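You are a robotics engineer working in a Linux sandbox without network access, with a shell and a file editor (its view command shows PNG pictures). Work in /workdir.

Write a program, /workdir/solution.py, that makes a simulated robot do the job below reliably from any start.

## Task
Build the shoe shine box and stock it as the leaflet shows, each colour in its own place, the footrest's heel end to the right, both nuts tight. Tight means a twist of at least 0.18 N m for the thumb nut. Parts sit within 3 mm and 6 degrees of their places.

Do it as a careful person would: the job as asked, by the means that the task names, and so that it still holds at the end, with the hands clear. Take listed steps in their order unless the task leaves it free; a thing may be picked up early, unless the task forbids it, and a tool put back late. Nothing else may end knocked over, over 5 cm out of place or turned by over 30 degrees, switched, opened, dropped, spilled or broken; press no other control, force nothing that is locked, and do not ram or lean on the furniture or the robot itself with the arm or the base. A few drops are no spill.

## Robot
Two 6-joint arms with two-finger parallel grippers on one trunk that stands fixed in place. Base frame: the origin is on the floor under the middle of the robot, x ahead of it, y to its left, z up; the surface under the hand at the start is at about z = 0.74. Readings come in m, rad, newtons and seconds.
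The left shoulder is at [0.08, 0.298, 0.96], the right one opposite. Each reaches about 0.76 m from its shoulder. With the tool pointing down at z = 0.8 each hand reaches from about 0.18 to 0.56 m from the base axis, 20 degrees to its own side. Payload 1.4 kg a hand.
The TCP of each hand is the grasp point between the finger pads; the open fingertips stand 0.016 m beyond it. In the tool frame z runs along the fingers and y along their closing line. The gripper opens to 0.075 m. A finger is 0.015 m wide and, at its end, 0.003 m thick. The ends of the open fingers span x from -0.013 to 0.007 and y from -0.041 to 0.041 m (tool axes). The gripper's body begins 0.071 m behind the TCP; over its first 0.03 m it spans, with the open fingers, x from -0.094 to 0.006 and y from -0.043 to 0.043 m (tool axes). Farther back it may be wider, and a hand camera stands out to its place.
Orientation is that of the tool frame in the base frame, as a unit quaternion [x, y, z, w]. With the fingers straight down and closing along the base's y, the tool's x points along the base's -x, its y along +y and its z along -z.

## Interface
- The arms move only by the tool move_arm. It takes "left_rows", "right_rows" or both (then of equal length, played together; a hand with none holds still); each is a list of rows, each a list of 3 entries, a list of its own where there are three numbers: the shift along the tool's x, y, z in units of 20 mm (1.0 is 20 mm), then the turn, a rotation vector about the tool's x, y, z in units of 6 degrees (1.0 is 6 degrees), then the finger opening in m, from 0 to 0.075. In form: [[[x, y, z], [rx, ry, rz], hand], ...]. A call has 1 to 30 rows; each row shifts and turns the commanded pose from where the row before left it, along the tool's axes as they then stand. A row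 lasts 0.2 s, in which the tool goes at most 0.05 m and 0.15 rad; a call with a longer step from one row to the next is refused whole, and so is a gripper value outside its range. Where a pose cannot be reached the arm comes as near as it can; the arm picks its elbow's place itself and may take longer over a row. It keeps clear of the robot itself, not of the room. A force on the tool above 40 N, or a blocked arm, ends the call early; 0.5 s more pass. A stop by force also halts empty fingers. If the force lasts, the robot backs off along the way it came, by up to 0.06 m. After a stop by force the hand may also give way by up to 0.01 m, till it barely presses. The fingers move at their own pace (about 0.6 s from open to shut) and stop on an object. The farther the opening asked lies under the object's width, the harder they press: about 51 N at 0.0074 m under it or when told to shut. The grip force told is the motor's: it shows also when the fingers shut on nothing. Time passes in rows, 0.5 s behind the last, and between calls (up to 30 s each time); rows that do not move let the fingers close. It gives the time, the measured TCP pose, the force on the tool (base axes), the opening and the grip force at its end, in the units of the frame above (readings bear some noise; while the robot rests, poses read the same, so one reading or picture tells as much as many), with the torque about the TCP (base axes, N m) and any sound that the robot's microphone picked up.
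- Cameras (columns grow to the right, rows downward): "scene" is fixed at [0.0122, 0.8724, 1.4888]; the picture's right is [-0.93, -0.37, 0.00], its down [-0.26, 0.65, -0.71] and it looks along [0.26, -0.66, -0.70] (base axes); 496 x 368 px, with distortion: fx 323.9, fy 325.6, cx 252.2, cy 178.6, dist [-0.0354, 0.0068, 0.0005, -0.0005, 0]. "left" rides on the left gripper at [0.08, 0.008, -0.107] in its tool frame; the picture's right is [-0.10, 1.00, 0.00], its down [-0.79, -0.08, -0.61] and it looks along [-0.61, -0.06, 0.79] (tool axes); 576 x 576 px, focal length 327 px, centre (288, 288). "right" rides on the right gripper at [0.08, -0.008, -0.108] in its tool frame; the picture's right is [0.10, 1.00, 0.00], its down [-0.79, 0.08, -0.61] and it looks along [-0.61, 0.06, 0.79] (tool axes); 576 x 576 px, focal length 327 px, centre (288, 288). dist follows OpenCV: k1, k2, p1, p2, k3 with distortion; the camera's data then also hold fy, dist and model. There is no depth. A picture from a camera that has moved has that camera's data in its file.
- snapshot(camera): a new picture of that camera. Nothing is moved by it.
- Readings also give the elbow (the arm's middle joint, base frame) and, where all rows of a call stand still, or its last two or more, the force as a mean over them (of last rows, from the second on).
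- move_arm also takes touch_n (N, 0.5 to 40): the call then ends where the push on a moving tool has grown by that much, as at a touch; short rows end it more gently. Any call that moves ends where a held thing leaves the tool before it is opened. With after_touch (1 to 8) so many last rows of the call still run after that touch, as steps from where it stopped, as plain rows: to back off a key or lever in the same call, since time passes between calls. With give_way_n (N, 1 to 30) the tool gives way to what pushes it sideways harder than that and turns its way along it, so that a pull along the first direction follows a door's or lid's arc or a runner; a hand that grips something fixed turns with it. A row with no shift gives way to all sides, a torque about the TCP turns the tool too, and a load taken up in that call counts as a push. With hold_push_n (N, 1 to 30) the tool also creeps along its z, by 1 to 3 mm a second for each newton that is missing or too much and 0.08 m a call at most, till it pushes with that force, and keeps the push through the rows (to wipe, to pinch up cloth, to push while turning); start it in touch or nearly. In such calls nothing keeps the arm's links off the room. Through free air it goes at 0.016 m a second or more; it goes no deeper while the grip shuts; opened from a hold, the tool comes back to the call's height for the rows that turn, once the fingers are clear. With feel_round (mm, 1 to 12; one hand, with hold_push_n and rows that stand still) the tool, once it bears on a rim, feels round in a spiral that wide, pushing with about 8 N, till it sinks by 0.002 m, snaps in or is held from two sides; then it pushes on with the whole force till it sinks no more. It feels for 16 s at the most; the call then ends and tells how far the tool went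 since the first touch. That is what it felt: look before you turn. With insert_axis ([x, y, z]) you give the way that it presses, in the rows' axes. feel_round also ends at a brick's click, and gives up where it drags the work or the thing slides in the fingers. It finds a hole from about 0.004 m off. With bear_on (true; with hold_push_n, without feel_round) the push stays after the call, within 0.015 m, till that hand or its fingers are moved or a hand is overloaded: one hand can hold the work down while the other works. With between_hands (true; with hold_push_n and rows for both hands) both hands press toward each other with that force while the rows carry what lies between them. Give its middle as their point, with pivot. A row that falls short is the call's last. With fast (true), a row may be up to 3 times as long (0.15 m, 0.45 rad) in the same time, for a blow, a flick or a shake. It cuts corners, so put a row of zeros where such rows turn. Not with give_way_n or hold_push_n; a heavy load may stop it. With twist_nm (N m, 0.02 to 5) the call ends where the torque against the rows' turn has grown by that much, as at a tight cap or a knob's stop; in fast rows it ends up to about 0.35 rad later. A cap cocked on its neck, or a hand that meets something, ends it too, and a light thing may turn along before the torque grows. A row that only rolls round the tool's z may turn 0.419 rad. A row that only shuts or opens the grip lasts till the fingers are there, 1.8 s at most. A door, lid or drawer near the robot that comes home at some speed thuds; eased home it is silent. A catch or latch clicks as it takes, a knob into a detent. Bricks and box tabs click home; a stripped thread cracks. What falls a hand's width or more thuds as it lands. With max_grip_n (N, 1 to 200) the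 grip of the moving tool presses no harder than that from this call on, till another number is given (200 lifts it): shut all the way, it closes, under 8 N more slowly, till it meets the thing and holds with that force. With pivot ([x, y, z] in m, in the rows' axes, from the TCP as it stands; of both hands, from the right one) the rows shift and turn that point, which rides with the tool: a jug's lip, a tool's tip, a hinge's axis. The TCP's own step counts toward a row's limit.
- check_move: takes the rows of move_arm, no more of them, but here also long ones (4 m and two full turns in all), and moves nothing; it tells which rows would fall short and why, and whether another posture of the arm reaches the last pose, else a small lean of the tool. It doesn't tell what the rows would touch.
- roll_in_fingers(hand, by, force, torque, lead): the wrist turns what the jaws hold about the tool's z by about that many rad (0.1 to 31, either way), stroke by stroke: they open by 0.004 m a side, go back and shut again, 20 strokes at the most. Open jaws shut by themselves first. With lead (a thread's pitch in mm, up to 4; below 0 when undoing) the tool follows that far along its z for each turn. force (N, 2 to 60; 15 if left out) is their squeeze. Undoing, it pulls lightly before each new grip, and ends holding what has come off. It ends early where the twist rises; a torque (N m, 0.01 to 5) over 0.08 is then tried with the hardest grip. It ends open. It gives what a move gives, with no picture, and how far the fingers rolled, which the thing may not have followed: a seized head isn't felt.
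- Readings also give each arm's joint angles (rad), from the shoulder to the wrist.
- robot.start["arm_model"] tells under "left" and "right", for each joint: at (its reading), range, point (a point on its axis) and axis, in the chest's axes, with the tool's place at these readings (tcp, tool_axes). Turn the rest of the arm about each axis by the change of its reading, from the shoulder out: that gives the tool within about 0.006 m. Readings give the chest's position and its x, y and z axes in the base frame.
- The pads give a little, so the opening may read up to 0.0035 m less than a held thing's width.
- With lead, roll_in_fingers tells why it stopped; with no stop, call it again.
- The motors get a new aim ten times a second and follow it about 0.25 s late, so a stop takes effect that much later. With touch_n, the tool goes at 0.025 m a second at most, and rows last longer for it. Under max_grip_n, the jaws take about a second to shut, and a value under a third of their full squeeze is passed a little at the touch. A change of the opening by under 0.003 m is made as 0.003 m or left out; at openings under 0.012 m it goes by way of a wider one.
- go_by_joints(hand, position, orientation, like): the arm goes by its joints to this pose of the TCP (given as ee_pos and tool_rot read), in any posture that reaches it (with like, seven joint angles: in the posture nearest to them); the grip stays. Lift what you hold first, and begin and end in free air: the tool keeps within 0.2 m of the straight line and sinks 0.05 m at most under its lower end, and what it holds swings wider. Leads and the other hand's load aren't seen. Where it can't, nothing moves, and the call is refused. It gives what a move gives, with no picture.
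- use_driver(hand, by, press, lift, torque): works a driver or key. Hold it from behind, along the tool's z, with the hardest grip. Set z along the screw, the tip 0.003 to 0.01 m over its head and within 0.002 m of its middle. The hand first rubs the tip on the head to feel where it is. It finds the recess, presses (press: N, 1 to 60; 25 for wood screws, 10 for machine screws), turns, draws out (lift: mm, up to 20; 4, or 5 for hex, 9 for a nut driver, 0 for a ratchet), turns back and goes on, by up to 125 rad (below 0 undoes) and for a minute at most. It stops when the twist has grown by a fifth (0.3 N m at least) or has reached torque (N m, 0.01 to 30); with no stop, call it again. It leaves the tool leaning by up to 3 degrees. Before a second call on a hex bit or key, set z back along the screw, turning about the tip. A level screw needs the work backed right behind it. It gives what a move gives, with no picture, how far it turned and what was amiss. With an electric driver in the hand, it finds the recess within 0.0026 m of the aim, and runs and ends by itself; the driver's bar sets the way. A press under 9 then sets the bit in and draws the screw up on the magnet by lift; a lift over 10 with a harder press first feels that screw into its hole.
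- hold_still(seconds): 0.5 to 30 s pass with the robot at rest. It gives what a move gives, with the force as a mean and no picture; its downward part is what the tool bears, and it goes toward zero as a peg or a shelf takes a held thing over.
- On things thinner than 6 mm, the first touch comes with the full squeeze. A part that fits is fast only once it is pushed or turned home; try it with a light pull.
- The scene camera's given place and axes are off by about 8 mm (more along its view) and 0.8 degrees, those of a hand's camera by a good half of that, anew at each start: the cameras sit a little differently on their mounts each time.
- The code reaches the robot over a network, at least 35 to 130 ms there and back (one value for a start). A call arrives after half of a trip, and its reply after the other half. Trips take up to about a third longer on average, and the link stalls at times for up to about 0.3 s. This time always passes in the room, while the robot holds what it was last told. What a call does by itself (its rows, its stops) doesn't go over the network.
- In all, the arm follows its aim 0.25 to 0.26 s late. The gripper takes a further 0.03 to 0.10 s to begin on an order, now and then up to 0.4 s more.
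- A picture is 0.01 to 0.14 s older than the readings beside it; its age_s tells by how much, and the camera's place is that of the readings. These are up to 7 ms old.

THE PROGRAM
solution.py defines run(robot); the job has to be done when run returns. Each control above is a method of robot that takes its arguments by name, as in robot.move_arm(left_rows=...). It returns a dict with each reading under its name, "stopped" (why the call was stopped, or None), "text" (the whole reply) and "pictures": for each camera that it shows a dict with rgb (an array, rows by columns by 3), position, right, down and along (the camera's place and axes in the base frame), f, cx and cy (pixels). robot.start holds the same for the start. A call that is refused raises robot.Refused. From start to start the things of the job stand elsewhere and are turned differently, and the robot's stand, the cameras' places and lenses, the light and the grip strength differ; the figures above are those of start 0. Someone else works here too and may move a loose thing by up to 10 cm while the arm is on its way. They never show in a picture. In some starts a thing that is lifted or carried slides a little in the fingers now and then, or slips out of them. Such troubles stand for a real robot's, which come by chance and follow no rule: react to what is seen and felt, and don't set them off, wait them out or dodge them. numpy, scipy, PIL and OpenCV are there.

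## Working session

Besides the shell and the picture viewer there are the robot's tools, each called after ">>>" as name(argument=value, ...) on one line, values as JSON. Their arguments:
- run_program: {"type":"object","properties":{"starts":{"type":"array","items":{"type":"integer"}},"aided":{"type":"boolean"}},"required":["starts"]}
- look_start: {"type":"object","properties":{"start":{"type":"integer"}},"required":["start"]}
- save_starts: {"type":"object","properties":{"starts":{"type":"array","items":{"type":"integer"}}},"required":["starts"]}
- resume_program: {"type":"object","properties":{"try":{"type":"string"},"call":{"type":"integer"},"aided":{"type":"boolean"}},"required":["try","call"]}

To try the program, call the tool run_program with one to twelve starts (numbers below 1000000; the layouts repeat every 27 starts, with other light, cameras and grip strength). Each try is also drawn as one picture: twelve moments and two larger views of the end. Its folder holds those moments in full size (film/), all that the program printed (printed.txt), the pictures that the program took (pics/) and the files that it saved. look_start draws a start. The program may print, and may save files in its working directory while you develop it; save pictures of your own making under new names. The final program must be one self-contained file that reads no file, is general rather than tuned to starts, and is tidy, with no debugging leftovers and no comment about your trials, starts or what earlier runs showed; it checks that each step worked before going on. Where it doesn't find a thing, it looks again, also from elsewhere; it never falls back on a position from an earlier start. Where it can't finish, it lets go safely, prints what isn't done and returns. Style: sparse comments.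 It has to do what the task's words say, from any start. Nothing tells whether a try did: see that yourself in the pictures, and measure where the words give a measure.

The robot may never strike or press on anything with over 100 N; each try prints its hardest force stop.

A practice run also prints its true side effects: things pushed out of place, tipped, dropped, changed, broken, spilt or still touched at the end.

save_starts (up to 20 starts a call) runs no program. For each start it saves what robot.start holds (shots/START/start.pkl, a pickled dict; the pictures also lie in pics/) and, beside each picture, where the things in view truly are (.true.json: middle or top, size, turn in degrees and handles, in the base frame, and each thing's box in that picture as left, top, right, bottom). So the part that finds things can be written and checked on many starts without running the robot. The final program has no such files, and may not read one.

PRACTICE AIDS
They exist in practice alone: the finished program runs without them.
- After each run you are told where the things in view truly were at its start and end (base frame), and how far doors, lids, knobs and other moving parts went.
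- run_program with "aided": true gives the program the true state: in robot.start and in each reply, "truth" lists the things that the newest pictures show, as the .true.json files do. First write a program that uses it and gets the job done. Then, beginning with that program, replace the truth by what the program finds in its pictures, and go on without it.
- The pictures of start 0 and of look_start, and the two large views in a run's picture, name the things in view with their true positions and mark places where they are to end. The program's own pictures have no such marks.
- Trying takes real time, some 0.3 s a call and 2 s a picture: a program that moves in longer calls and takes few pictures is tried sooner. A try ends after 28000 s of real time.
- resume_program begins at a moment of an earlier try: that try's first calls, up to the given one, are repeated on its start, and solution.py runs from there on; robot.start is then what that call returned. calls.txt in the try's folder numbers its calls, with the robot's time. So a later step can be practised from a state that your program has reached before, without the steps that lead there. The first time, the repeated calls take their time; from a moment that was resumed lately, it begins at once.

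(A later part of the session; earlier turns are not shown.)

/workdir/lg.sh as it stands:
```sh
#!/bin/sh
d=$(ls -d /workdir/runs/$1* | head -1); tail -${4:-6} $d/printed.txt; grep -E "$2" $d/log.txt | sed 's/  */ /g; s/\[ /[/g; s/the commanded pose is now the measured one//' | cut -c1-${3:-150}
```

```bash
cd /workdir && awk -F'[][]' '$2>=600 && $2<=700' runs/029_start20/log.txt | grep -vE "glide|inch|tray" | cut -c1-150 | head -70; grep -h BOXMOVE runs/029*/log.txt | cut -d' ' -f3- | tr '\n' ' ' | tr -s ' ' | cut -c1-1500; ./lg.sh 029_start1 "track|low|tried|PLAN|wrig|seen" 150 16
```

```text
[606]   trial F 2 [-0.3 -2.4 -2.8] [ 2.2 -3.   0.2] [ 5.5 -4.6 -4.3]
[607] TRIAL black dauber 3.0 270 A1 B1 C0 E1 F2
[609] track right box q 0.92 n 239 s 5 [-0.5  0.6  0.7  1.4 -0.6  3.1]
[609] track right black dauber q 0.75 n 53 s 10 [ -0.4  -1.9   2.4 -13.6   2.    0.5]
[609] BOXMOVE [-0.2 -0.3  0.   0.   0.   0.5]
[611] track right box q 0.92 n 240 s 1 [ 0.3  0.2  0.1 -0.  -0.3  1.6]
[611] track right black dauber q 0.72 n 65 s 8 [ -0.8  -3.2   0.9 -24.1   5.9  -0.2]
[613] track right box q 0.92 n 230 s 1 [ 0.6 -0.1  0.2 -0.1 -0.7  0.4]
[613] track right black dauber q 0.70 n 65 s 3 [-0.4 -1.7  0.9 -5.5  1.4 -0.1]
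[613] low [-3.3  0.8 38.4 10.9  9.1 -0. ]
[617] tried [ 1.2 -0.6 24.7 -4.3 -8.1  0. ] [-2.1 -2.6  0.2]
[618] down [-20.8   7.4  19.5  30.4  73.5  -0. ] [-3.8 -5.   0.9]
[619] down [-32.2  12.6  14.5  50.6 115.3  -0. ] [-2.5 -1.5  4. ]
[621] track right box q 0.86 n 196 s 2 [ 1.  -1.1 -0.3 -2.4 -0.6 -1.6]
[621] track right black dauber q 0.47 n 59 s 16 [-0.2 -1.4  2.5 -0.2 -4.1  0.7]
[621] seen [-34.5  10.9  18.2  51.5 119.5  -0. ]
[623] track right box q 0.87 n 236 s 10 [-1.5  1.2  0.   1.   1.9  1.9]
[623] track right black dauber q 0.46 n 66 s 3 [-0.2 -1.2  1.  -1.1 -1.4  0.6]
[625] track right box q 0.90 n 234 s 4 [ 0.7 -0.6 -0.3 -1.3  0.2  0.5]
[625] track right black dauber q 0.46 n 66 s 3 [-0.1 -0.7  0.7  2.  -1.8  0.1]
[627] track left box q 0.90 n 426 s 4 [ 0.9  0.6  0.6 -0.5 -1.4  2.2]
[627] track left black dauber q 0.25 n 48 s 18 [ 0.5  3.1 -2.5 -3.7  1.3  0.3]
[628] low [ 0.1 -3.4 33.9 -4.   2.   0. ]
[633] tried [-0.9  0.4 26.4 11.6 -4.6  0. ] [-3.9 -4.6 -0.9]
[634] wriggled [ 2.3 -0.8 15.6 -5.5 -5.7  0. ] [-1.1 -1.6 -0.5]
[635] down [ 0.5  0.6  0.6  2.4  2.3 -0. ] [1.1 1.4 0.1]
[637] track right box q 0.91 n 233 s 2 [-1.5  0.7 -0.3 -0.5  2.6  2.8]
[637] track right black dauber q 0.40 n 37 s 9 [-0.6 -2.   2.2  4.1 -1.6  0.1]
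[639] track left box q 0.85 n 271 s 3 [ 1.   0.6  0.5 -0.1 -1.3  2.3]
[640] TROUBLE fitting the black dauber the black dauber has shifted in the fingers
[643] PLAN black dauber 2.3 right [-1.1  4.1 69.6] 22.6 28.0 (0, 0) False False
[645] track right box q 0.90 n 289 s 4 [ 0.3  0.4 -0.3  0.3  0.7  2.3]
[645] track right black dauber q 0.44 n 66 s 2 [-0.7 -0.7  0.1 -8.9  5.9  2.5]
[647] track right box q 0.90 n 291 s 4 [ 0.5 -0.6 -0.4 -0.6  0.9 -0.3]
[647] track right black dauber q 0.41 n 65 s 1 [ 0.3  0.2 -0.3  0.5 -2.3  0.7]
[647] low [ 0.5 -1.9 32.   1.6 -1.6  0. ]
[651] tried [-1.3 -0.3 26.7  2.5 -7.7  0. ] [2.5 2.8 0.6]
[652] wriggled [ 0.8  0.2 20.3 -0.1 -0.4  0. ] [-0.6 -0.7 -0.7]
[653] down [-4.1  3.6  9.8 13.  19.2 -0. ] [-0.7 -0.6  1.5]
[654] down [-14.7  12.9  -0.2  47.5  53.6  -0. ] [-1.6 -2.8  1.3]
[656] track right box q 0.84 n 256 s 3 [-1.8  0.9 -0.5  1.2  2.4  1.8]
[656] track right black dauber q 0.37 n 35 s 10 [ 0.1 -0.5  1.4 -6.9  0.7  0.4]
[658] track left box q 0.86 n 434 s 7 [ 0.6  1.3 -0.2 -0.2  0.8  4. ]
[659] TROUBLE fitting the black dauber the black dauber has shifted in the fingers
[662] PLAN black dauber 2.3 right [-1.1  4.1 69.6] 22.6 28.0 (0, 0) [580. -40. 740.] False
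[664] track right box q 0.92 n 133 s 2 [-0.4 -0.2 -0.5 -0.9  1.4  0.5]
[664] track right black dauber q 0.36 n 66 s 19 [ -0.7  -1.2   0.2 -15.2   1.5   4. ]
[666] track left box q 0.95 n 280 s 3 [-0.6 -0.9  0.2 -1.2  0.7 -1.2]
[666] track left black dauber q 0.19 n 42 s 3 [ 1.5  0.5 -0.   1.8 -6.2  0.1]
[672] track right box q 0.89 n 125 s 6 [-1.   0.  -0.7 -0.1  3.  -0.3]
[672] track right black dauber q 0.08 n 70 s 7 [-2.4 -5.6 -1.  24.4  3.2 -4.6]
[674] track right box q 0.95 n 531 s 2 [ 0.7 -0.2  0.   0.1 -0.5 -1. ]
[676] track right box q 0.91 n 719 s 4 [-1.1  0.2 -0.4 -0.9  0.9  1.9]
[678] track right box q 0.92 n 341 s 5 [-0.3 -0.8 -0.6 -0.7  2.4 -0.5]
[680] track right box q 0.90 n 752 s 18 [ 2.3  0.6  2.6  4.1 -3.6 -2.8]
[680] find black dauber 0.24 q 0.18 n 266 tint 0.15 m 0.02 [ 539.  -152.9  744.6] [ 0. -0.  1.] 0.0
[680] find black dauber 0.20 q 0.31 n 192 tint 0.13 m 0.04 [ 458.8 -137.   748.2] [-0.  0.  1.] 0.0
[680] find black dauber 0.19 q 0.22 n 137 tint 0.03 m 0.01 [476.7 -84.2 739.9] [ 0. -0.  1.] 0.0
[680] find black dauber 0.15 q 0.25 n 186 tint 0.14 m 0.02 [501.9 -85.1 747.3] [ 0. -0.  1.] 0.0
[680] find black dauber 0.14 q 0.25 n 203 tint 0.19 m 0.03 [518.7 -86.4 745.1] [-0.  0.  1.] 0.0
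[680] find black dauber 0.13 q 0.39 n 137 tint 0.13 m 0.06 [ 517.1 -208.3  745.3] [-0.  0.  1.] 0.0
[680] find black dauber 0.12 q 0.30 n 201 tint 0.09 m 0.03 [ 455.7 -141.7  748.2] [ 0. -0.  1.] 0.0
[680] find black dauber 0.12 q 0.44 n 139 tint 0.03 m 0.03 [ 476.4 -169.7  750.3] [-0. -0.  1.] -0.0
[680] find black dauber 0.63 q 0.69 n 332 tint 0.83 m 0.63 [ 544.3 -119.7  759.4] [ 0.5  0.8 -0.1] -31.8
[680] find black dauber 0.59 q 0.68 n 332 tint 0.83 m 0.62 [ 544.2 -120.1  759.2] [ 0.5  0.8 -0.1] 81.6
[680] find black dauber 0.58 q 0.30 n 161 tint 0.46 m 0.09 [574.    7.3 744.1] [-0.1 -1.   0. ] 177.0
[680] find black dauber 0.56 q 0.37 n 328 tint 0.68 m 0.18 [540.2 -74.5 789. ] [ 0.7  0.3 -0.6] 117.2
[680] find black dauber 0.55 q 0.45 n 253 tint 0.85 m 0.30 [ 538.2 -131.1  759.2] [ 0.5  0.9 -0.1] 78.1
[680] find black dauber 0.55 q 0.21 n 259 tint 0.65 m 0.06 [636.  -37.2 743.7] [-0.9 -0.4  0.1] 112.9
[680] find black dauber 0.53 q 0.23 n 261 tint 0.68 m 0.07 [630.2 -44.7 747.9] [-0.9 -0.4  0.1] -145.9
[-0.3 -0.1 0. 0. 0. 0.3] [-0.4 -0.1 0. 0. 0. 0.9] [-0.1 -0. 0. 0. 0. 0.3] [ 0.1 -0. 0. 0. 0. 0.3] [-0. -0.1 0. 0. 0. 0.2] [-0. 0. 0. 0. 0. -0.] [ 0.1 -0.1 0. 0. 0. 0. ] [-0.1 0.1 0. 0. 0. -0.1] [-0.1 0. 0. 0. 0. -0.3] [ 0.2 -0.1 0. 0. 0. 0.1] [-0.4 -0.1 0. 0. 0. -0.4] [-0.2 0. 0. 0. 0. 0.2] [ 0.3 0. 0. 0. 0. -0.3] [ 0.1 -0. 0. 0. 0. -0.3] [-0.3 0.1 0. 0. 0. 0.7] [ 0.1 0.1 0. 0. 0. -0.2] [-0.1 -0. 0. 0. 0. -0. ] [ 0. 0. 0. 0. 0. -0.7] [ 0.1 -0.2 0. 0. 0. 0.5] [ 0.4 0. 0. 0. 0. -0.4] [-0.3 -0.1 0. 0. 0. -1.4] [-0.1 0.2 0. 0. 0. 0.5] [-0.2 0.3 0. 0. 0. 0.2] [ 0. -0.2 0. 0. 0. 0.2] [-0.1 0.1 0. 0. 0. 0.2] [0.4 0.1 0. 0. 0. 0.9] [-0.7 -0.2 0. 0. 0. 2.5] [ 0.2 0.1 0. 0. 0. -3.6] [ 0.3 -0.2 0. 0. 0. 0.2] [ 0.1 -0.1 0. 0. 0. 0.3] [-0.2 -0.3 0. 0. 0. 0.5] [-0.3 -0.1 0. 0. 0. 0.2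] [-0.2 -0. 0. 0. 0. 0. ] [-0. 0. 0. 0. 0. 0.1] [ 0.1 -0.1 0. 0. 0. -0.1] [-0.1 -0.1 0. 0. 0. 0.4] [ 0.2 -0. 0. 0. 0. -0.3] [-0.1 0.1 0. 0. 0. -0.1] [-0. 0. 0. 0. 0. 0.4] [-0. -0. 0. 0. 0. 0.2] [ 0.4 -0. 0. 0. 0. -0.5] 
[20] track left hand q 0.82 n 69 s 3 [-4.9 4.6 5.5 0.8 -6.3 -5.3]
[20] track left box q 0.80 n 677 s 7 [26.5 -35.8 17.9 -65.3 45. 11.8]
[20] track left hand q 0.85 n 69 s 0 [0. 0. 0. 0.1 0.3 -1. ]
[20] track left box q 0.95 n 662 s 3 [-2.8 -1.3 1.8 -3.6 -0.6 3.5]
[20] track left hand q 0.87 n 69 s 0 [0. -0. -0. -0.4 0.2 1.1]
[20] track left box q 0.93 n 313 s 1 [-1. -0.6 -0.7 -2.2 3.1 -0.3]
[20] track left hand q 0.85 n 69 s 0 [0. -0. -0. -0.5 0.1 0.7]
[20] track left box q 0.87 n 755 s 3 [-0.9 2.6 -1.3 3.5 3.4 2.6]
[20] track right hand q 0.80 n 69 s 3 [-1.2 -5. 5.2 4.8 -2.5 7.5]
[20] track right box q 0.90 n 696 s 5 [-25. 1.8 20. 43.3 9.9 2.8]
[20] track right hand q 0.84 n 69 s 1 [-0.1 0.1 0. 0.5 -0.4 -0.8]
[20] track right box q 0.86 n 595 s 6 [4.7 3.6 -0.1 -4. -6.2 -2.3]
[20] track right hand q 0.85 n 69 s 0 [-0. 0. 0. -0. 0.1 0.5]
[20] track right box q 0.87 n 717 s 5 [-3.2 3.9 -0.7 7.1 12.4 -1.7]
[20] track right hand q 0.85 n 69 s 0 [0. 0. 0. -0. -0.1 0.4]
[20] track right box q 0.93 n 751 s 6 [-5.6 -1.3 -8.5 -8.3 12.3 3. ]
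[38] track left hand q 0.82 n 69 s 0 [0. 0. 0.1 -0.6 -1.2 -1. ]
[38] track left box q 0.80 n 677 s 0 [-1.6 -1.4 -1.2 1.1 2.2 -0.1]
[38] track left hand q 0.87 n 69 s 0 [-0. 0. -0. -0.1 -0.7 -0.9]
[38] track left box q 0.81 n 631 s 3 [0.7 2.7 0.6 3. -3.2 -1.4]
[38] track left hand q 0.85 n 69 s 0 [0. 0. 0. 0. 0.3 -0.5]
[38] track left box q 0.95 n 662 s 4 [0.7 2.9 0.7 0.8 2.2 0.5]
[38] track left hand q 0.84 n 69 s 0 [0. -0. -0. -0.4 0.4 0.5]
[38] track left box q 0.86 n 755 s 3 [-0.7 2. -1.6 3.5 3.8 2.3]
[38] track left hand q 0.87 n 69 s 0 [0. -0. -0. -0.2 0. 0.4]
[38] track left box q 0.93 n 313 s 2 [0.3 -0.8 0.2 -1.7 -0.5 -0.8]
[38] track left hand q 0.86 n 69 s 0 [0. 0. -0. -0. -0.2 -0.2]
[38] track left box q 0.85 n 289 s 1 [-0.9 -0.5 -0. -0.4 0.6 -1.6]
[38] track left hand q 0.83 n 69 s 0 [0. -0. -0. -0.3 0.1 -0. ]
[38] track left box q 0.91 n 169 s 1 [0.7 0.5 -0.3 0.3 -0. 1.3]
[38] track right hand q 0.81 n 69 s 0 [0.1 0. 0. 0.4 0. 1.1]
[38] track right box q 0.90 n 696 s 0 [1.1 0.7 0.1 0.1 -1.1 -0.9]
[38] track right hand q 0.83 n 69 s 0 [-0. -0. -0. -1.2 0.2 -0.1]
[38] track right box q 0.89 n 556 s 3 [-0.7 0.3 -0.4 2.6 4.6 -2.3]
[38] track right hand q 0.83 n 69 s 0 [-0.1 0. -0. 0.5 -0.6 -0. ]
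[38] track right box q 0.86 n 596 s 1 [0.8 -0.6 -0.9 -2.1 -0.7 -0.4]
[38] track right hand q 0.85 n 69 s 0 [-0. 0. -0. -0.1 -0.1 0.2]
[38] track right box q 0.87 n 717 s 3 [-0. 0.2 2.6 1.6 -4.2 0.2]
[38] track right hand q 0.85 n 69 s 0 [-0. 0. 0. -0. -0.1 0.2]
[38] track right box q 0.93 n 751 s 3 [-1.4 -0.5 -2.2 -3.4 2.1 2.2]
[38] track right hand q 0.84 n 69 s 0 [0. 0. -0. 0.2 0.1 -0.1]
[38] track right box q 0.93 n 373 s 12 [1.7 1.5 3.6 4.3 -5. -0.6]
[38] track right hand q 0.85 n 69 s 0 [-0. 0. -0. 0.1 -0.1 0.1]
[38] track right box q 0.94 n 247 s 10 [-2.6 2. -0.3 1.4 2.6 4.5]
[38] track left hand q 0.87 n 69 s 0 [-0. 0. -0. 0.1 -0.1 -0.2]
[38] track left box q 0.84 n 44 s 1 [-0.3 -0.4 0.4 -0.7 0.1 0.1]
[38] track right hand q 0.86 n 69 s 0 [0. 0. -0. -0.1 -0. 0.1]
[38] track left hand q 0.86 n 69 s 0 [0. 0. -0. -0. -0.2 -0.2]
[38] track left box q 0.85 n 289 s 1 [-0.7 -0.3 -0.1 0. 0.3 -1.5]
[38] track left parts tray q 0.76 n 331 s 0 [0. 0.5 0.3 0.1 -0.2 0. ]
[38] track right hand q 0.83 n 69 s 0 [0. 0. -0. -0.2 0.1 -0.1]
[38] track right box q 0.89 n 557 s 2 [0.1 0. -0.1 1.3 1.7 -1.8]
[38] track right stock tray q 0.75 n 197 s 0 [-0.1 1.7 0. 0.2 0. 0.6]
[38] track right hand q 0.83 n 69 s 0 [0. 0. -0. -0.2 0.1 -0.1]
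[38] track right box q 0.89 n 557 s 2 [0.2 0. -0.1 1. 1.3 -1.6]
[38] track right stock tray q 0.75 n 197 s 0 [0. -0. 0.1 0.1 -0.1 0.1]
[38] track left hand q 0.82 n 69 s 0 [0. -0. 0. 0. -0.1 -0.1]
[38] track left box q 0.79 n 678 s 1 [-0.6 -0.5 -0.2 -0.3 1.1 -0.4]
[38] track left parts tray q 0.68 n 177 s 2 [-0. 0.3 0.5 0.7 -0.6 -0.3]
[38] track left stock tray q 0.63 n 162 s 0 [-0.3 -0. -0. 0.2 0. -0.5]
[38] track right hand q 0.83 n 69 s 0 [-0. 0. -0. 0.1 -0.1 0.1]
[38] track right box q 0.86 n 594 s 1 [0.8 -0.6 0. -0.6 -0.5 -1.2]
[38] track right parts tray q 0.65 n 148 s 3 [-1. 0. 0.1 -0.5 -0.6 1.4]
[38] track right stock tray q 0.71 n 221 s 1 [-0.2 -0.1 -0.1 0.1 -0.3 0.3]
[38] track left hand q 0.87 n 69 s 0 [-0. -0. -0. 0. -0.1 -0.2]
[38] track left box q 0.81 n 631 s 2 [0.3 0.8 -0. 1.3 -1. -0.2]
[38] track left parts tray q 0.80 n 339 s 9 [-0.5 0.8 0.7 1.1 -0.4 -0.7]
[38] track right hand q 0.80 n 69 s 0 [0. 0. 0. 0. 0. 0.2]
[38] track right box q 0.90 n 694 s 0 [0.2 -0.3 -0.2 -0.9 -0.6 0.1]
[38] track right parts tray q 0.53 n 201 s 0 [-0.2 -0.1 -0.1 -0.1 0.1 0.2]
[38] track right stock tray q 0.61 n 107 s 4 [0.6 0.2 0.2 -0.2 -0.8 0.5]
[38] track left hand q 0.87 n 69 s 0 [0. -0. -0. -0.1 0. 0.2]
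[38] track left box q 0.93 n 313 s 1 [0.3 -0.3 0.2 -0.7 -0.5 -0.5]
[38] track left parts tray q 0.58 n 315 s 4 [0.6 0.1 -0.3 -0.8 -1.1 -0.8]
[38] track left hand q 0.86 n 69 s 0 [-0. 0. 0. -0. 0. -0.2]
[38] track left box q 0.95 n 662 s 1 [0.2 -0.1 0.4 -0.5 -0.4 0.2]
[38] track left parts tray q 0.83 n 49 s 6 [0.1 0.5 -0. 0.2 -0.2 -0.2]
[38] track left stock tray q 0.57 n 47 s 1 [0.2 -0.1 0.3 -0.3 0.1 0.4]
[38] track left hand q 0.84 n 69 s 0 [0. -0. -0. -0.2 0.1 0.2]
[38] track left box q 0.87 n 755 s 4 [0.4 1.6 -0.3 1.7 0.1 2.1]
[38] track left parts tray q 0.57 n 215 s 1 [-0.2 0.1 0. -0.1 0.3 0.2]
[38] track left stock tray q 0.53 n 91 s 1 [-0.1 -0.1 -0.1 0.3 0.5 0.2]
[38] track right hand q 0.85 n 69 s 0 [0. 0. 0. -0. -0.1 0.1]
[38] track right box q 0.87 n 717 s 1 [0.1 -0.3 0.3 0.5 -0.2 -0.7]
[38] track right stock tray q 0.58 n 133 s 1 [0.1 0. -0. 0.2 0.4 0.5]
[38] track left hand q 0.86 n 69 s 0 [0. 0. -0. -0. -0.1 -0.1]
[38] track left box q 0.85 n 289 s 0 [-0.4 -0.3 -0. -0.1 0.2 -1. ]
[38] track left parts tray q 0.76 n 331 s 3 [0.2 -0.4 -0.1 -0.4 0.2 0.1]
[38] track right hand q 0.85 n 69 s 0 [-0. 0. -0. 0. -0.1 0. ]
[38] track right box q 0.94 n 246 s 5 [-1.5 1.3 0. 0.9 1.1 3.1]
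[38] track right stock tray q 0.71 n 186 s 1 [0.2 -0. 0.2 -0.8 -0.8 0.4]
[38] track left hand q 0.86 n 69 s 0 [0. 0. -0. 0.1 -0.1 -0.1]
[38] track left box q 0.84 n 44 s 1 [-0.4 -0.6 0.4 -0.9 0.3 -0.3]
[38] track left parts tray q 0.78 n 283 s 2 [0.4 0. -0.1 0.3 -0.8 -0.3]
[38] track right hand q 0.85 n 69 s 0 [0. 0. 0. -0. -0.1 0.1]
[38] track right box q 0.93 n 751 s 5 [-1.2 -0.6 -1.9 -3. 1.9 1.8]
[38] track right parts tray q 0.51 n 190 s 0 [0.1 -0. -0.1 -0.1 0.3 -0.2]
[38] track right stock tray q 0.77 n 88 s 4 [0.3 -0. 0.4 -0.4 -1.2 0.4]
[38] track left hand q 0.83 n 69 s 0 [0. -0. -0. -0.2 0.1 0. ]
[38] track left box q 0.90 n 169 s 1 [0.6 0.4 -0.2 0.2 -0.1 1.3]
[38] track left parts tray q 0.80 n 294 s 5 [0.1 -0.7 -0.2 -0.2 0.1 0.1]
[38] track right hand q 0.83 n 69 s 0 [0. 0. -0. 0.1 0.1 -0. ]
[38] track right box q 0.93 n 372 s 5 [1.3 0.5 1.9 1.9 -3.2 -0.7]
[38] track right stock tray q 0.60 n 135 s 3 [-0.2 -0.2 0.3 -0.8 -0.3 0.2]
[38] track right hand q 0.86 n 69 s 0 [0. 0. -0. -0.1 -0. 0.1]
[38] track right stock tray q 0.68 n 104 s 4 [0.2 -1. 0.3 -2. -1.4 -1.7]
[38] track right hand q 0.83 n 69 s 0 [-0. 0. -0. 0.1 -0.1 0. ]
[38] track right box q 0.86 n 590 s 2 [0.8 -0.6 0.1 -0. -0.1 -1.6]
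[38] track right parts tray q 0.66 n 148 s 1 [-0.5 0.1 -0.1 -0.4 -0.7 0.8]
[38] track right stock tray q 0.71 n 222 s 2 [-0.2 -0. -0.2 0.2 -0. -0. ]
[38] track right hand q 0.82 n 69 s 0 [0. 0. 0. -0.2 0. -0.1]
[38] track right box q 0.89 n 557 s 1 [0. 0.2 0.1 1.1 1.3 -1.2]
[38] track right stock tray q 0.76 n 197 s 0 [-0. 0. 0. 0.1 0.1 -0.2]
[38] track left hand q 0.82 n 69 s 0 [0. -0. 0. 0. -0.1 -0.1]
[38] track left box q 0.80 n 678 s 1 [-0.5 -0.2 -0.2 -0.3 1.1 0. ]
[38] track left parts tray q 0.68 n 177 s 2 [0.2 -0.1 0.3 0.4 -0.6 -0.6]
[38] track left stock tray q 0.63 n 162 s 0 [-0.2 0. -0.1 0.2 -0. -0.2]
[38] track left hand q 0.87 n 69 s 0 [-0. 0. -0. 0. -0.1 -0.1]
[38] track left box q 0.81 n 633 s 2 [0.5 1. -0.1 1.1 -0.7 0.6]
[38] track left parts tray q 0.80 n 338 s 3 [-0.2 0.3 0.3 0.6 -0.4 -0.3]
[38] track left hand q 0.87 n 69 s 0 [-0. -0. -0. -0.1 0. 0.2]
[38] track left box q 0.93 n 313 s 1 [0.1 -0.3 0.1 -0.4 -0.4 -0.8]
[38] track left parts tray q 0.59 n 316 s 2 [0.4 0. -0.1 -0.3 -0.8 -0.6]
[38] track right hand q 0.81 n 69 s 0 [0. 0. 0. 0. 0. 0.1]
[38] track right box q 0.90 n 693 s 0 [0.1 -0.3 -0.3 -0.7 0.1 -0.3]
[38] track right parts tray q 0.53 n 200 s 0 [-0.2 -0. -0. -0. 0.2 0.2]
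[38] track right stock tray q 0.60 n 107 s 3 [0.4 0.1 0.1 -0.1 -0.6 0.4]
[38] track right hand q 0.85 n 69 s 0 [0. 0. 0. -0. -0. 0.1]
[38] track right box q 0.87 n 717 s 1 [0.1 -0.2 0.2 0.7 0. -0.8]
[38] track right stock tray q 0.57 n 133 s 1 [0. 0. -0.1 0.3 0.5 0.3]
[38] track left hand q 0.84 n 69 s 0 [-0. -0. -0. -0.2 0. 0.1]
[38] track left box q 0.87 n 755 s 4 [0.4 1.5 -0.3 1.6 -0. 2. ]
[38] track left parts tray q 0.58 n 215 s 1 [-0.1 0.1 -0. -0.2 0.3 0.1]
[38] track left stock tray q 0.53 n 91 s 0 [-0.1 -0. -0.1 0.2 0.4 0. ]
[38] track left hand q 0.85 n 69 s 0 [-0. 0. 0. -0. -0. -0.1]
[38] track left box q 0.95 n 662 s 1 [-0.1 -0.2 0.3 -0.3 -0.1 -0.2]
[38] track left parts tray q 0.83 n 49 s 5 [0.1 0.4 0. 0.3 -0.1 -0.1]
[38] track left stock tray q 0.58 n 47 s 1 [0.1 -0. 0.2 -0.2 0.1 0.3]
[38] track right hand q 0.84 n 69 s 0 [-0. 0. -0. 0. -0.1 0. ]
[38] track right box q 0.94 n 246 s 4 [-1.3 1.2 0. 0.9 1.1 2.6]
[38] track right stock tray q 0.71 n 186 s 1 [0.2 -0. 0.1 -0.6 -0.6 0.4]
[38] track left hand q 0.86 n 69 s 0 [-0. 0. -0. 0. -0.1 -0.1]
[38] track left box q 0.85 n 289 s 0 [-0.4 -0.3 -0. -0. 0.2 -0.9]
[38] track left parts tray q 0.77 n 331 s 2 [0.1 -0.3 -0. -0.4 0.2 0.1]
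[38] track right hand q 0.85 n 69 s 0 [0. 0. 0. -0. -0. 0.1]
[38] track right box q 0.93 n 751 s 5 [-1.2 -0.4 -1.6 -2.4 1.7 1.8]
[38] track right parts tray q 0.51 n 190 s 0 [0.1 -0. -0.1 -0.1 0.3 -0.2]
[38] track right stock tray q 0.76 n 88 s 3 [0.3 -0. 0.3 -0.3 -1.1 0.4]
[38] track left hand q 0.87 n 69 s 0 [0. 0. -0. 0.1 -0.1 -0.1]
[38] track left box q 0.84 n 44 s 2 [-0.5 -0.7 0.4 -1.1 0.4 -0.4]
[38] track left parts tray q 0.78 n 282 s 1 [0.3 0. -0. 0.3 -0.7 -0.3]
[38] track left hand q 0.83 n 69 s 0 [0. -0. -0. -0.1 0.1 0. ]
[38] track left box q 0.91 n 169 s 1 [0.5 0.3 -0.1 0.1 -0. 1.2]
[38] track left parts tray q 0.80 n 294 s 4 [0. -0.6 -0.2 -0.2 0.2 0.2]
[38] track right hand q 0.84 n 69 s 0 [0. 0. -0. 0.1 0.1 -0.1]
[38] track right box q 0.92 n 372 s 4 [1. 0.5 1.6 1.6 -2.6 -0.4]
[38] track right stock tray q 0.60 n 134 s 2 [-0.1 -0.2 0.2 -0.6 -0.3 0.1]
[38] track right hand q 0.86 n 69 s 0 [0. 0. -0. -0. 0. 0.1]
[38] track right stock tray q 0.69 n 104 s 3 [0.3 -0.7 0.4 -1.4 -1.5 -1.2]
[41] track right stock tray q 0.83 n 29 s 14 [-0.6 1.4 -0.9 1. 2.5 2.4]
[41] track right box q 0.88 n 206 s 10 [1. -0.5 -0.4 0.3 -0.5 -0.5]
[49] track right box q 0.91 n 237 s 1 [2. 1.2 -0.3 0.2 0.4 -19.9]
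[49] PLAN black dauber 1.9 right [-2.7 -2.7 69.1] 24.0 28.0 (0, 0) False False
[51] track right parts tray q 0.80 n 49 s 2 [0.6 -0.6 -1. -1.4 -0.2 -0.4]
[51] track right stock tray q 0.61 n 139 s 18 [1. 1. 0.2 0.5 -2.5 2.4]
[51] track right box q 0.92 n 491 s 11 [1.4 -1. -0.3 -0. 0. -1.5]
[51] track right black dauber q 0.86 n 43 s 3 [2.9 0.6 -1.2 2.9 -3.2 2.5]
[56] track right black dauber q 0.87 n 66 s 15 [2.7 0.3 -0.4 0.9 -42.3 4.8]
[58] track right box q 0.94 n 278 s 3 [-0.8 -0.2 -0. 0.3 0.2 0.8]
[58] track right parts tray q 0.86 n 125 s 9 [1. 0.1 0.5 1.2 -0.8 -1.3]
[58] track right black dauber q 0.79 n 66 s 1 [-0.1 -0.1 0.2 -0.3 -1.9 0.1]
[60] track right box q 0.94 n 289 s 1 [-0.1 0.4 -0.2 1. 0.2 -0.5]
[60] track right parts tray q 0.85 n 134 s 4 [0.6 -0. 0.2 0.2 -0.7 -0.4]
[60] track right black dauber q 0.84 n 66 s 0 [-0.1 -0.1 0.1 -0.7 0.3 0.1]
[60] low [0.6 -0.5 33.1 -1.4 -2.4 0. ]
[63] tried [-0.2 -0.1 25.1 0.9 -7.3 0. ] [-1.3 -2.3 -0.2]
[64] wriggled [-0.8 -1.4 18.6 -2. 1.6 0. ] [0.9 1.5 0. ]
[67] track right box q 0.92 n 257 s 3 [-0.9 1.4 0. 0.8 -1.2 1.3]
[67] track right parts tray q 0.83 n 122 s 1 [0.3 0. 0. -0.2 -0.8 0.1]
[67] track right black dauber q 0.77 n 36 s 1 [-0.2 0.2 0.1 3.5 -0.1 -0.6]
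[67] seen [-0.1 1. 0.3 2.1 10. -0. ]
[120] track right box q 0.93 n 285 s 1 [-0.3 0.6 0.2 1.1 -0.6 1.5]
[120] track right parts tray q 0.89 n 138 s 2 [-0.1 0.3 0.2 0.2 -0.7 0.8]
[120] track right black dauber q 0.82 n 66 s 6 [-0.7 0. -0.8 -2.1 13.3 -1.6]
[163] track right box q 0.94 n 288 s 2 [-0.3 0.1 0.3 0.4 -0.9 0.9]
[163] track right parts tray q 0.85 n 133 s 1 [0.3 -0.1 0.1 -0.1 -0.6 -0.3]
[163] track right black dauber q 0.85 n 66 s 2 [0.2 0.3 -0.9 3.8 -0.9 -0.6]
[211] track right box q 0.93 n 287 s 1 [0.5 -0. 0.3 0.6 -1.2 -0.8]
[211] track right parts tray q 0.86 n 141 s 1 [0.5 -0.1 0.2 0.2 -0.6 -0.9]
[211] track right black dauber q 0.83 n 55 s 1 [0.6 0.5 -0.7 3.7 -3.9 -0.1]
[263] track right box q 0.93 n 286 s 1 [0.1 0.6 -0. 1.2 0.2 1.2]
[263] track right parts tray q 0.88 n 139 s 1 [-0.2 0.3 0.2 0.3 -0.4 0.5]
[263] track right black dauber q 0.80 n 67 s 15 [1. 2. -0.9 24.1 -11.6 -1.7]
[314] track right box q 0.94 n 292 s 1 [-0.4 0.3 -0.3 0. 0.9 1.7]
[314] track right parts tray q 0.87 n 139 s 1 [-0.4 0.3 0.1 -0. -0.3 1.2]
[314] track right black dauber q 0.82 n 65 s 4 [0.6 1. -0.5 7.6 0.4 -0.5]
[355] track right box q 0.93 n 282 s 1 [-0.1 0.5 0. 0.3 -0.6 2.1]
[355] track right parts tray q 0.86 n 140 s 2 [-0.6 0.3 -0.1 -0.5 -0.6 1.6]
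[355] track right black dauber q 0.88 n 55 s 1 [0.4 0.5 -0.1 3.1 1.1 -0.3]
[414] track right box q 0.94 n 285 s 1 [0.1 0.1 -0.2 0.7 0.8 -0.5]
[414] track right parts tray q 0.88 n 138 s 1 [0.2 0.1 0.2 0.4 -0.3 -0.2]
[414] track right black dauber q 0.81 n 65 s 1 [-0.3 -0.2 0.1 -6.4 7.9 -0.2]
[464] track right box q 0.94 n 284 s 1 [-0.4 0.6 -0.1 0.5 0.3 1.1]
[464] track right parts tray q 0.87 n 139 s 1 [-0.2 0.1 0. -0.3 -0.5 0.6]
[464] track right black dauber q 0.86 n 65 s 0 [-0. 0. 0.1 -1.9 4.1 -0.4]
[504] track right box q 0.94 n 292 s 0 [-0. 0.2 0.1 0.4 -0.3 -0.4]
[504] track right parts tray q 0.86 n 135 s 0 [0.1 0. 0.1 -0.1 -0.5 -0.1]
[504] track right black dauber q 0.84 n 65 s 2 [1.2 1.1 -0.2 9.6 -10.4 -0.1]
[563] track right box q 0.93 n 287 s 1 [0.1 -0.1 -0.3 0.2 1.1 0.2]
[563] track right parts tray q 0.87 n 138 s 0 [-0. 0.1 0.1 0.1 -0.3 0.3]
[563] track right black dauber q 0.82 n 65 s 4 [-1. -0.9 0.1 -15.9 17.7 0.4]
[565] track right box q 0.95 n 293 s 1 [-0.3 0.3 -0.2 0.4 0.4 0.5]
[565] track right parts tray q 0.87 n 126 s 0 [-0. 0.1 0.1 -0. -0.3 0.2]
[565] track right black dauber q 0.78 n 65 s 7 [1.7 1.6 -1.2 6.4 -6.3 -0.1]
[567] track right box q 0.94 n 292 s 2 [0.4 0.2 0.4 0.1 -1.6 1.1]
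[567] track right parts tray q 0.86 n 139 s 1 [-0.1 0. -0.1 -0.5 -0.7 0.6]
[567] track right black dauber q 0.81 n 65 s 2 [0.9 0.9 -0.7 2. -1.9 -0. ]
[567] low [0.2 -0.3 31.4 -1.4 -0.7 0. ]
[570] tried [0.7 -0.4 23. -8.5 -14.6 0. ] [-1.5 -2.6 -0.2]
[573] track right box q 0.92 n 259 s 1 [0.7 0.1 -0.1 0.1 0.1 -0.2]
[573] track right parts tray q 0.84 n 118 s 0 [0.2 -0.1 -0.1 -0.5 -0.4 -0.3]
[573] track right black dauber q 0.79 n 33 s 0 [0.2 0.3 -0.4 -1.4 1.1 0.1]
[573] seen [-0.6 0.8 -0.4 0.8 -1. 0. ]
[576] track right box q 0.94 n 278 s 0 [-0.1 0.3 -0. 0.6 -0.1 0.3]
[576] track right parts tray q 0.88 n 143 s 1 [0.2 0.1 0.2 0.3 -0.5 -0.1]
[576] track right black dauber q 0.89 n 39 s 1 [0.1 0.2 -0.5 5.7 -5.5 0. ]
[579] track left box q 0.96 n 689 s 5 [-0.5 -1. 0.3 -0.7 0.1 -3.2]
[579] track left parts tray q 0.83 n 117 s 4 [0.3 0.2 0.4 0.5 -0.6 -0.5]
[579] track left stock tray q 0.87 n 35 s 0 [-0.1 0. -0.1 0.1 -0.1 -0.3]
[581] track left box q 0.94 n 690 s 6 [-1.2 -0.4 -0.3 1.1 1.4 -2.1]
[581] track left stock tray q 0.80 n 117 s 3 [0.5 0.1 -0.3 0.8 -0.2 0.8]
[584] track right box q 0.94 n 700 s 6 [-0.4 -0.9 -0.2 -1.8 -0.1 1.3]
[584] track right parts tray q 0.87 n 138 s 0 [-0.2 0. 0. -0.1 -0. 0.3]
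[586] track right box q 0.93 n 726 s 6 [0.6 1.1 1.1 1.8 -1.9 1.5]
[586] track right parts tray q 0.72 n 143 s 2 [-0.4 0.1 -0.1 -0.5 -0.2 0.8]
[586] track right stock tray q 0.94 n 44 s 1 [0.1 0. -0. -0. 0.2 0.9]
[586] track right box q 0.93 n 728 s 0 [0.1 -0. 0. 0.1 0.1 -0.2]
[586] track right hand q 0.74 n 69 s 0 [0. -0. 0. -0.1 -0.1 0. ]
[586] track right box q 0.93 n 726 s 5 [0.5 1. 1. 1.7 -1.7 1.5]
[586] track right black dauber q 0.83 n 41 s 0 [-0.1 0.4 -0.2 4. 3.4 0. ]
[586] track right hand q 0.83 n 69 s 0 [-0. 0. 0. -0.1 0.1 0.1]
[586] track right box q 0.94 n 700 s 5 [-0.4 -0.7 -0.2 -1.6 -0.1 1.2]
[586] track right black dauber q 0.79 n 39 s 1 [0. -0. 0.4 6.7 -7.1 0. ]
[586] track left hand q 0.83 n 69 s 0 [-0. -0. -0. -0.1 0.1 0. ]
[586] track left box q 0.94 n 694 s 3 [-0.8 -0.3 -0.2 0.7 0.9 -1.4]
[586] track left black dauber q 0.80 n 35 s 1 [0. -0. -0.3 -5.5 4.3 -0.1]
[586] track left hand q 0.86 n 69 s 0 [-0. -0. 0. -0.1 -0. -0.1]
[586] track left box q 0.96 n 690 s 2 [-0.3 -0.6 0.2 -0.4 0.1 -2.2]
[586] track left black dauber q 0.58 n 25 s 2 [0.2 0.1 0.1 -1.6 0.7 -0.3]
[586] PLAN upright 1.9 left [0. 2.9 87.5] 16.0 21.0 (0, 0) False False
[589] track left parts tray q 0.80 n 145 s 2 [0.5 0.5 0.2 0.6 -1.6 0.9]
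[589] track left upright q 0.89 n 160 s 0 [-0.4 -0.2 0.1 -1.4 -5.9 -2.2]
[593] track left upright q 0.87 n 115 s 2 [0.9 -0.9 -0.4 -9.4 -3.2 -1.2]
[595] track left box q 0.92 n 284 s 10 [1.2 0.9 0.5 0. -1.2 2. ]
[595] track left stock tray q 0.85 n 32 s 1 [0.1 -0.1 0.3 -0.6 -0. 0.4]
[595] track left upright q 0.84 n 115 s 1 [0.5 0. -0.4 0.8 0.3 -0.3]
[597] track left box q 0.88 n 277 s 3 [-0.4 -0.6 -0.2 -1.6 0.2 1.6]
[597] track left stock tray q 0.80 n 32 s 0 [0.1 -0. 0.1 -0.2 0.1 0.6]
[597] track left upright q 0.82 n 115 s 0 [0.4 -0. -0.3 0.1 0.1 -0.1]
[597] low [-3.1 -1.5 32.3 -7.3 5.8 0.3]
[605] tried [-0.9 0. 27.9 -4.6 -1.8 1. ] [-1. 0.1 -0.1]
[606] wriggled [-0.6 1.6 21.4 2.3 -2.6 -1.2] [1.6 -2.4 -0.5]
[609] track left box q 0.90 n 237 s 0 [0.2 -0.2 0.2 -0.9 -0. -1.7]
[609] track left stock tray q 0.77 n 30 s 0 [-0. 0.1 -0.1 0.3 0.2 0.4]
[609] track left upright q 0.79 n 87 s 1 [0.1 0.3 -0.2 2.8 1.1 -0.3]
[609] seen [-0.3 0.6 0.3 4.5 -2.3 4.2]
[612] track left box q 0.90 n 254 s 2 [-0.3 -0.1 -0.4 -0.6 1.1 1.3]
[612] track left stock tray q 0.94 n 46 s 1 [0.1 -0.1 0.3 -0.6 -0.2 0.3]
[612] track left upright q 0.86 n 135 s 4 [1.9 -0.7 -0.8 -1.9 -17.1 -13.4]
[612] PLAN upright 1.9 left [0. 2.9 87.5] 16.0 21.0 (0, 0) False False
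[614] track left parts tray q 0.50 n 93 s 24 [1.5 -2. 1.1 -1.8 -4. -2.2]
[614] track left upright q 0.88 n 180 s 5 [1.7 -3.3 1.2 -1.7 -12.8 -6.8]
[619] track left upright q 0.78 n 123 s 3 [-0.7 1. -0.1 10.9 -4.3 1.1]
[621] track left box q 0.93 n 272 s 2 [0.1 -0.6 0.5 -0.7 -0.8 -0.6]
[621] track left parts tray q 0.90 n 142 s 3 [0.6 0. 0.3 0.4 -0.7 -0.9]
[621] track left upright q 0.76 n 123 s 3 [-0.8 0.1 0.8 -0.9 -0.1 0.8]
[623] track left box q 0.92 n 257 s 4 [0.1 -0.8 0.5 -0.7 -0.5 -1.6]
[623] track left parts tray q 0.87 n 137 s 2 [0.4 -0.1 0.2 0.2 -0.4 -0.6]
[623] track left upright q 0.77 n 123 s 1 [-0.6 0.1 0.4 -0.3 0.7 0.4]
[623] low [-0.9 -0.2 34.6 -1.3 0.9 0.3]
[634] tried [-1.2 0.4 24.6 -19.8 3.4 1.8] [-0.6 -1.5 -0.9]
[637] track left box q 0.91 n 222 s 1 [-0.3 0. 0.3 0.5 0.6 -0.8]
[637] track left parts tray q 0.85 n 125 s 1 [0.3 -0.2 0. -0.1 -0.3 -0.4]
[637] track left upright q 0.82 n 97 s 4 [-1.3 -0.1 0.1 -0.5 18.4 1. ]
[637] seen [-0.3 -0.2 0.6 -19.6 0.6 -0.3]
```

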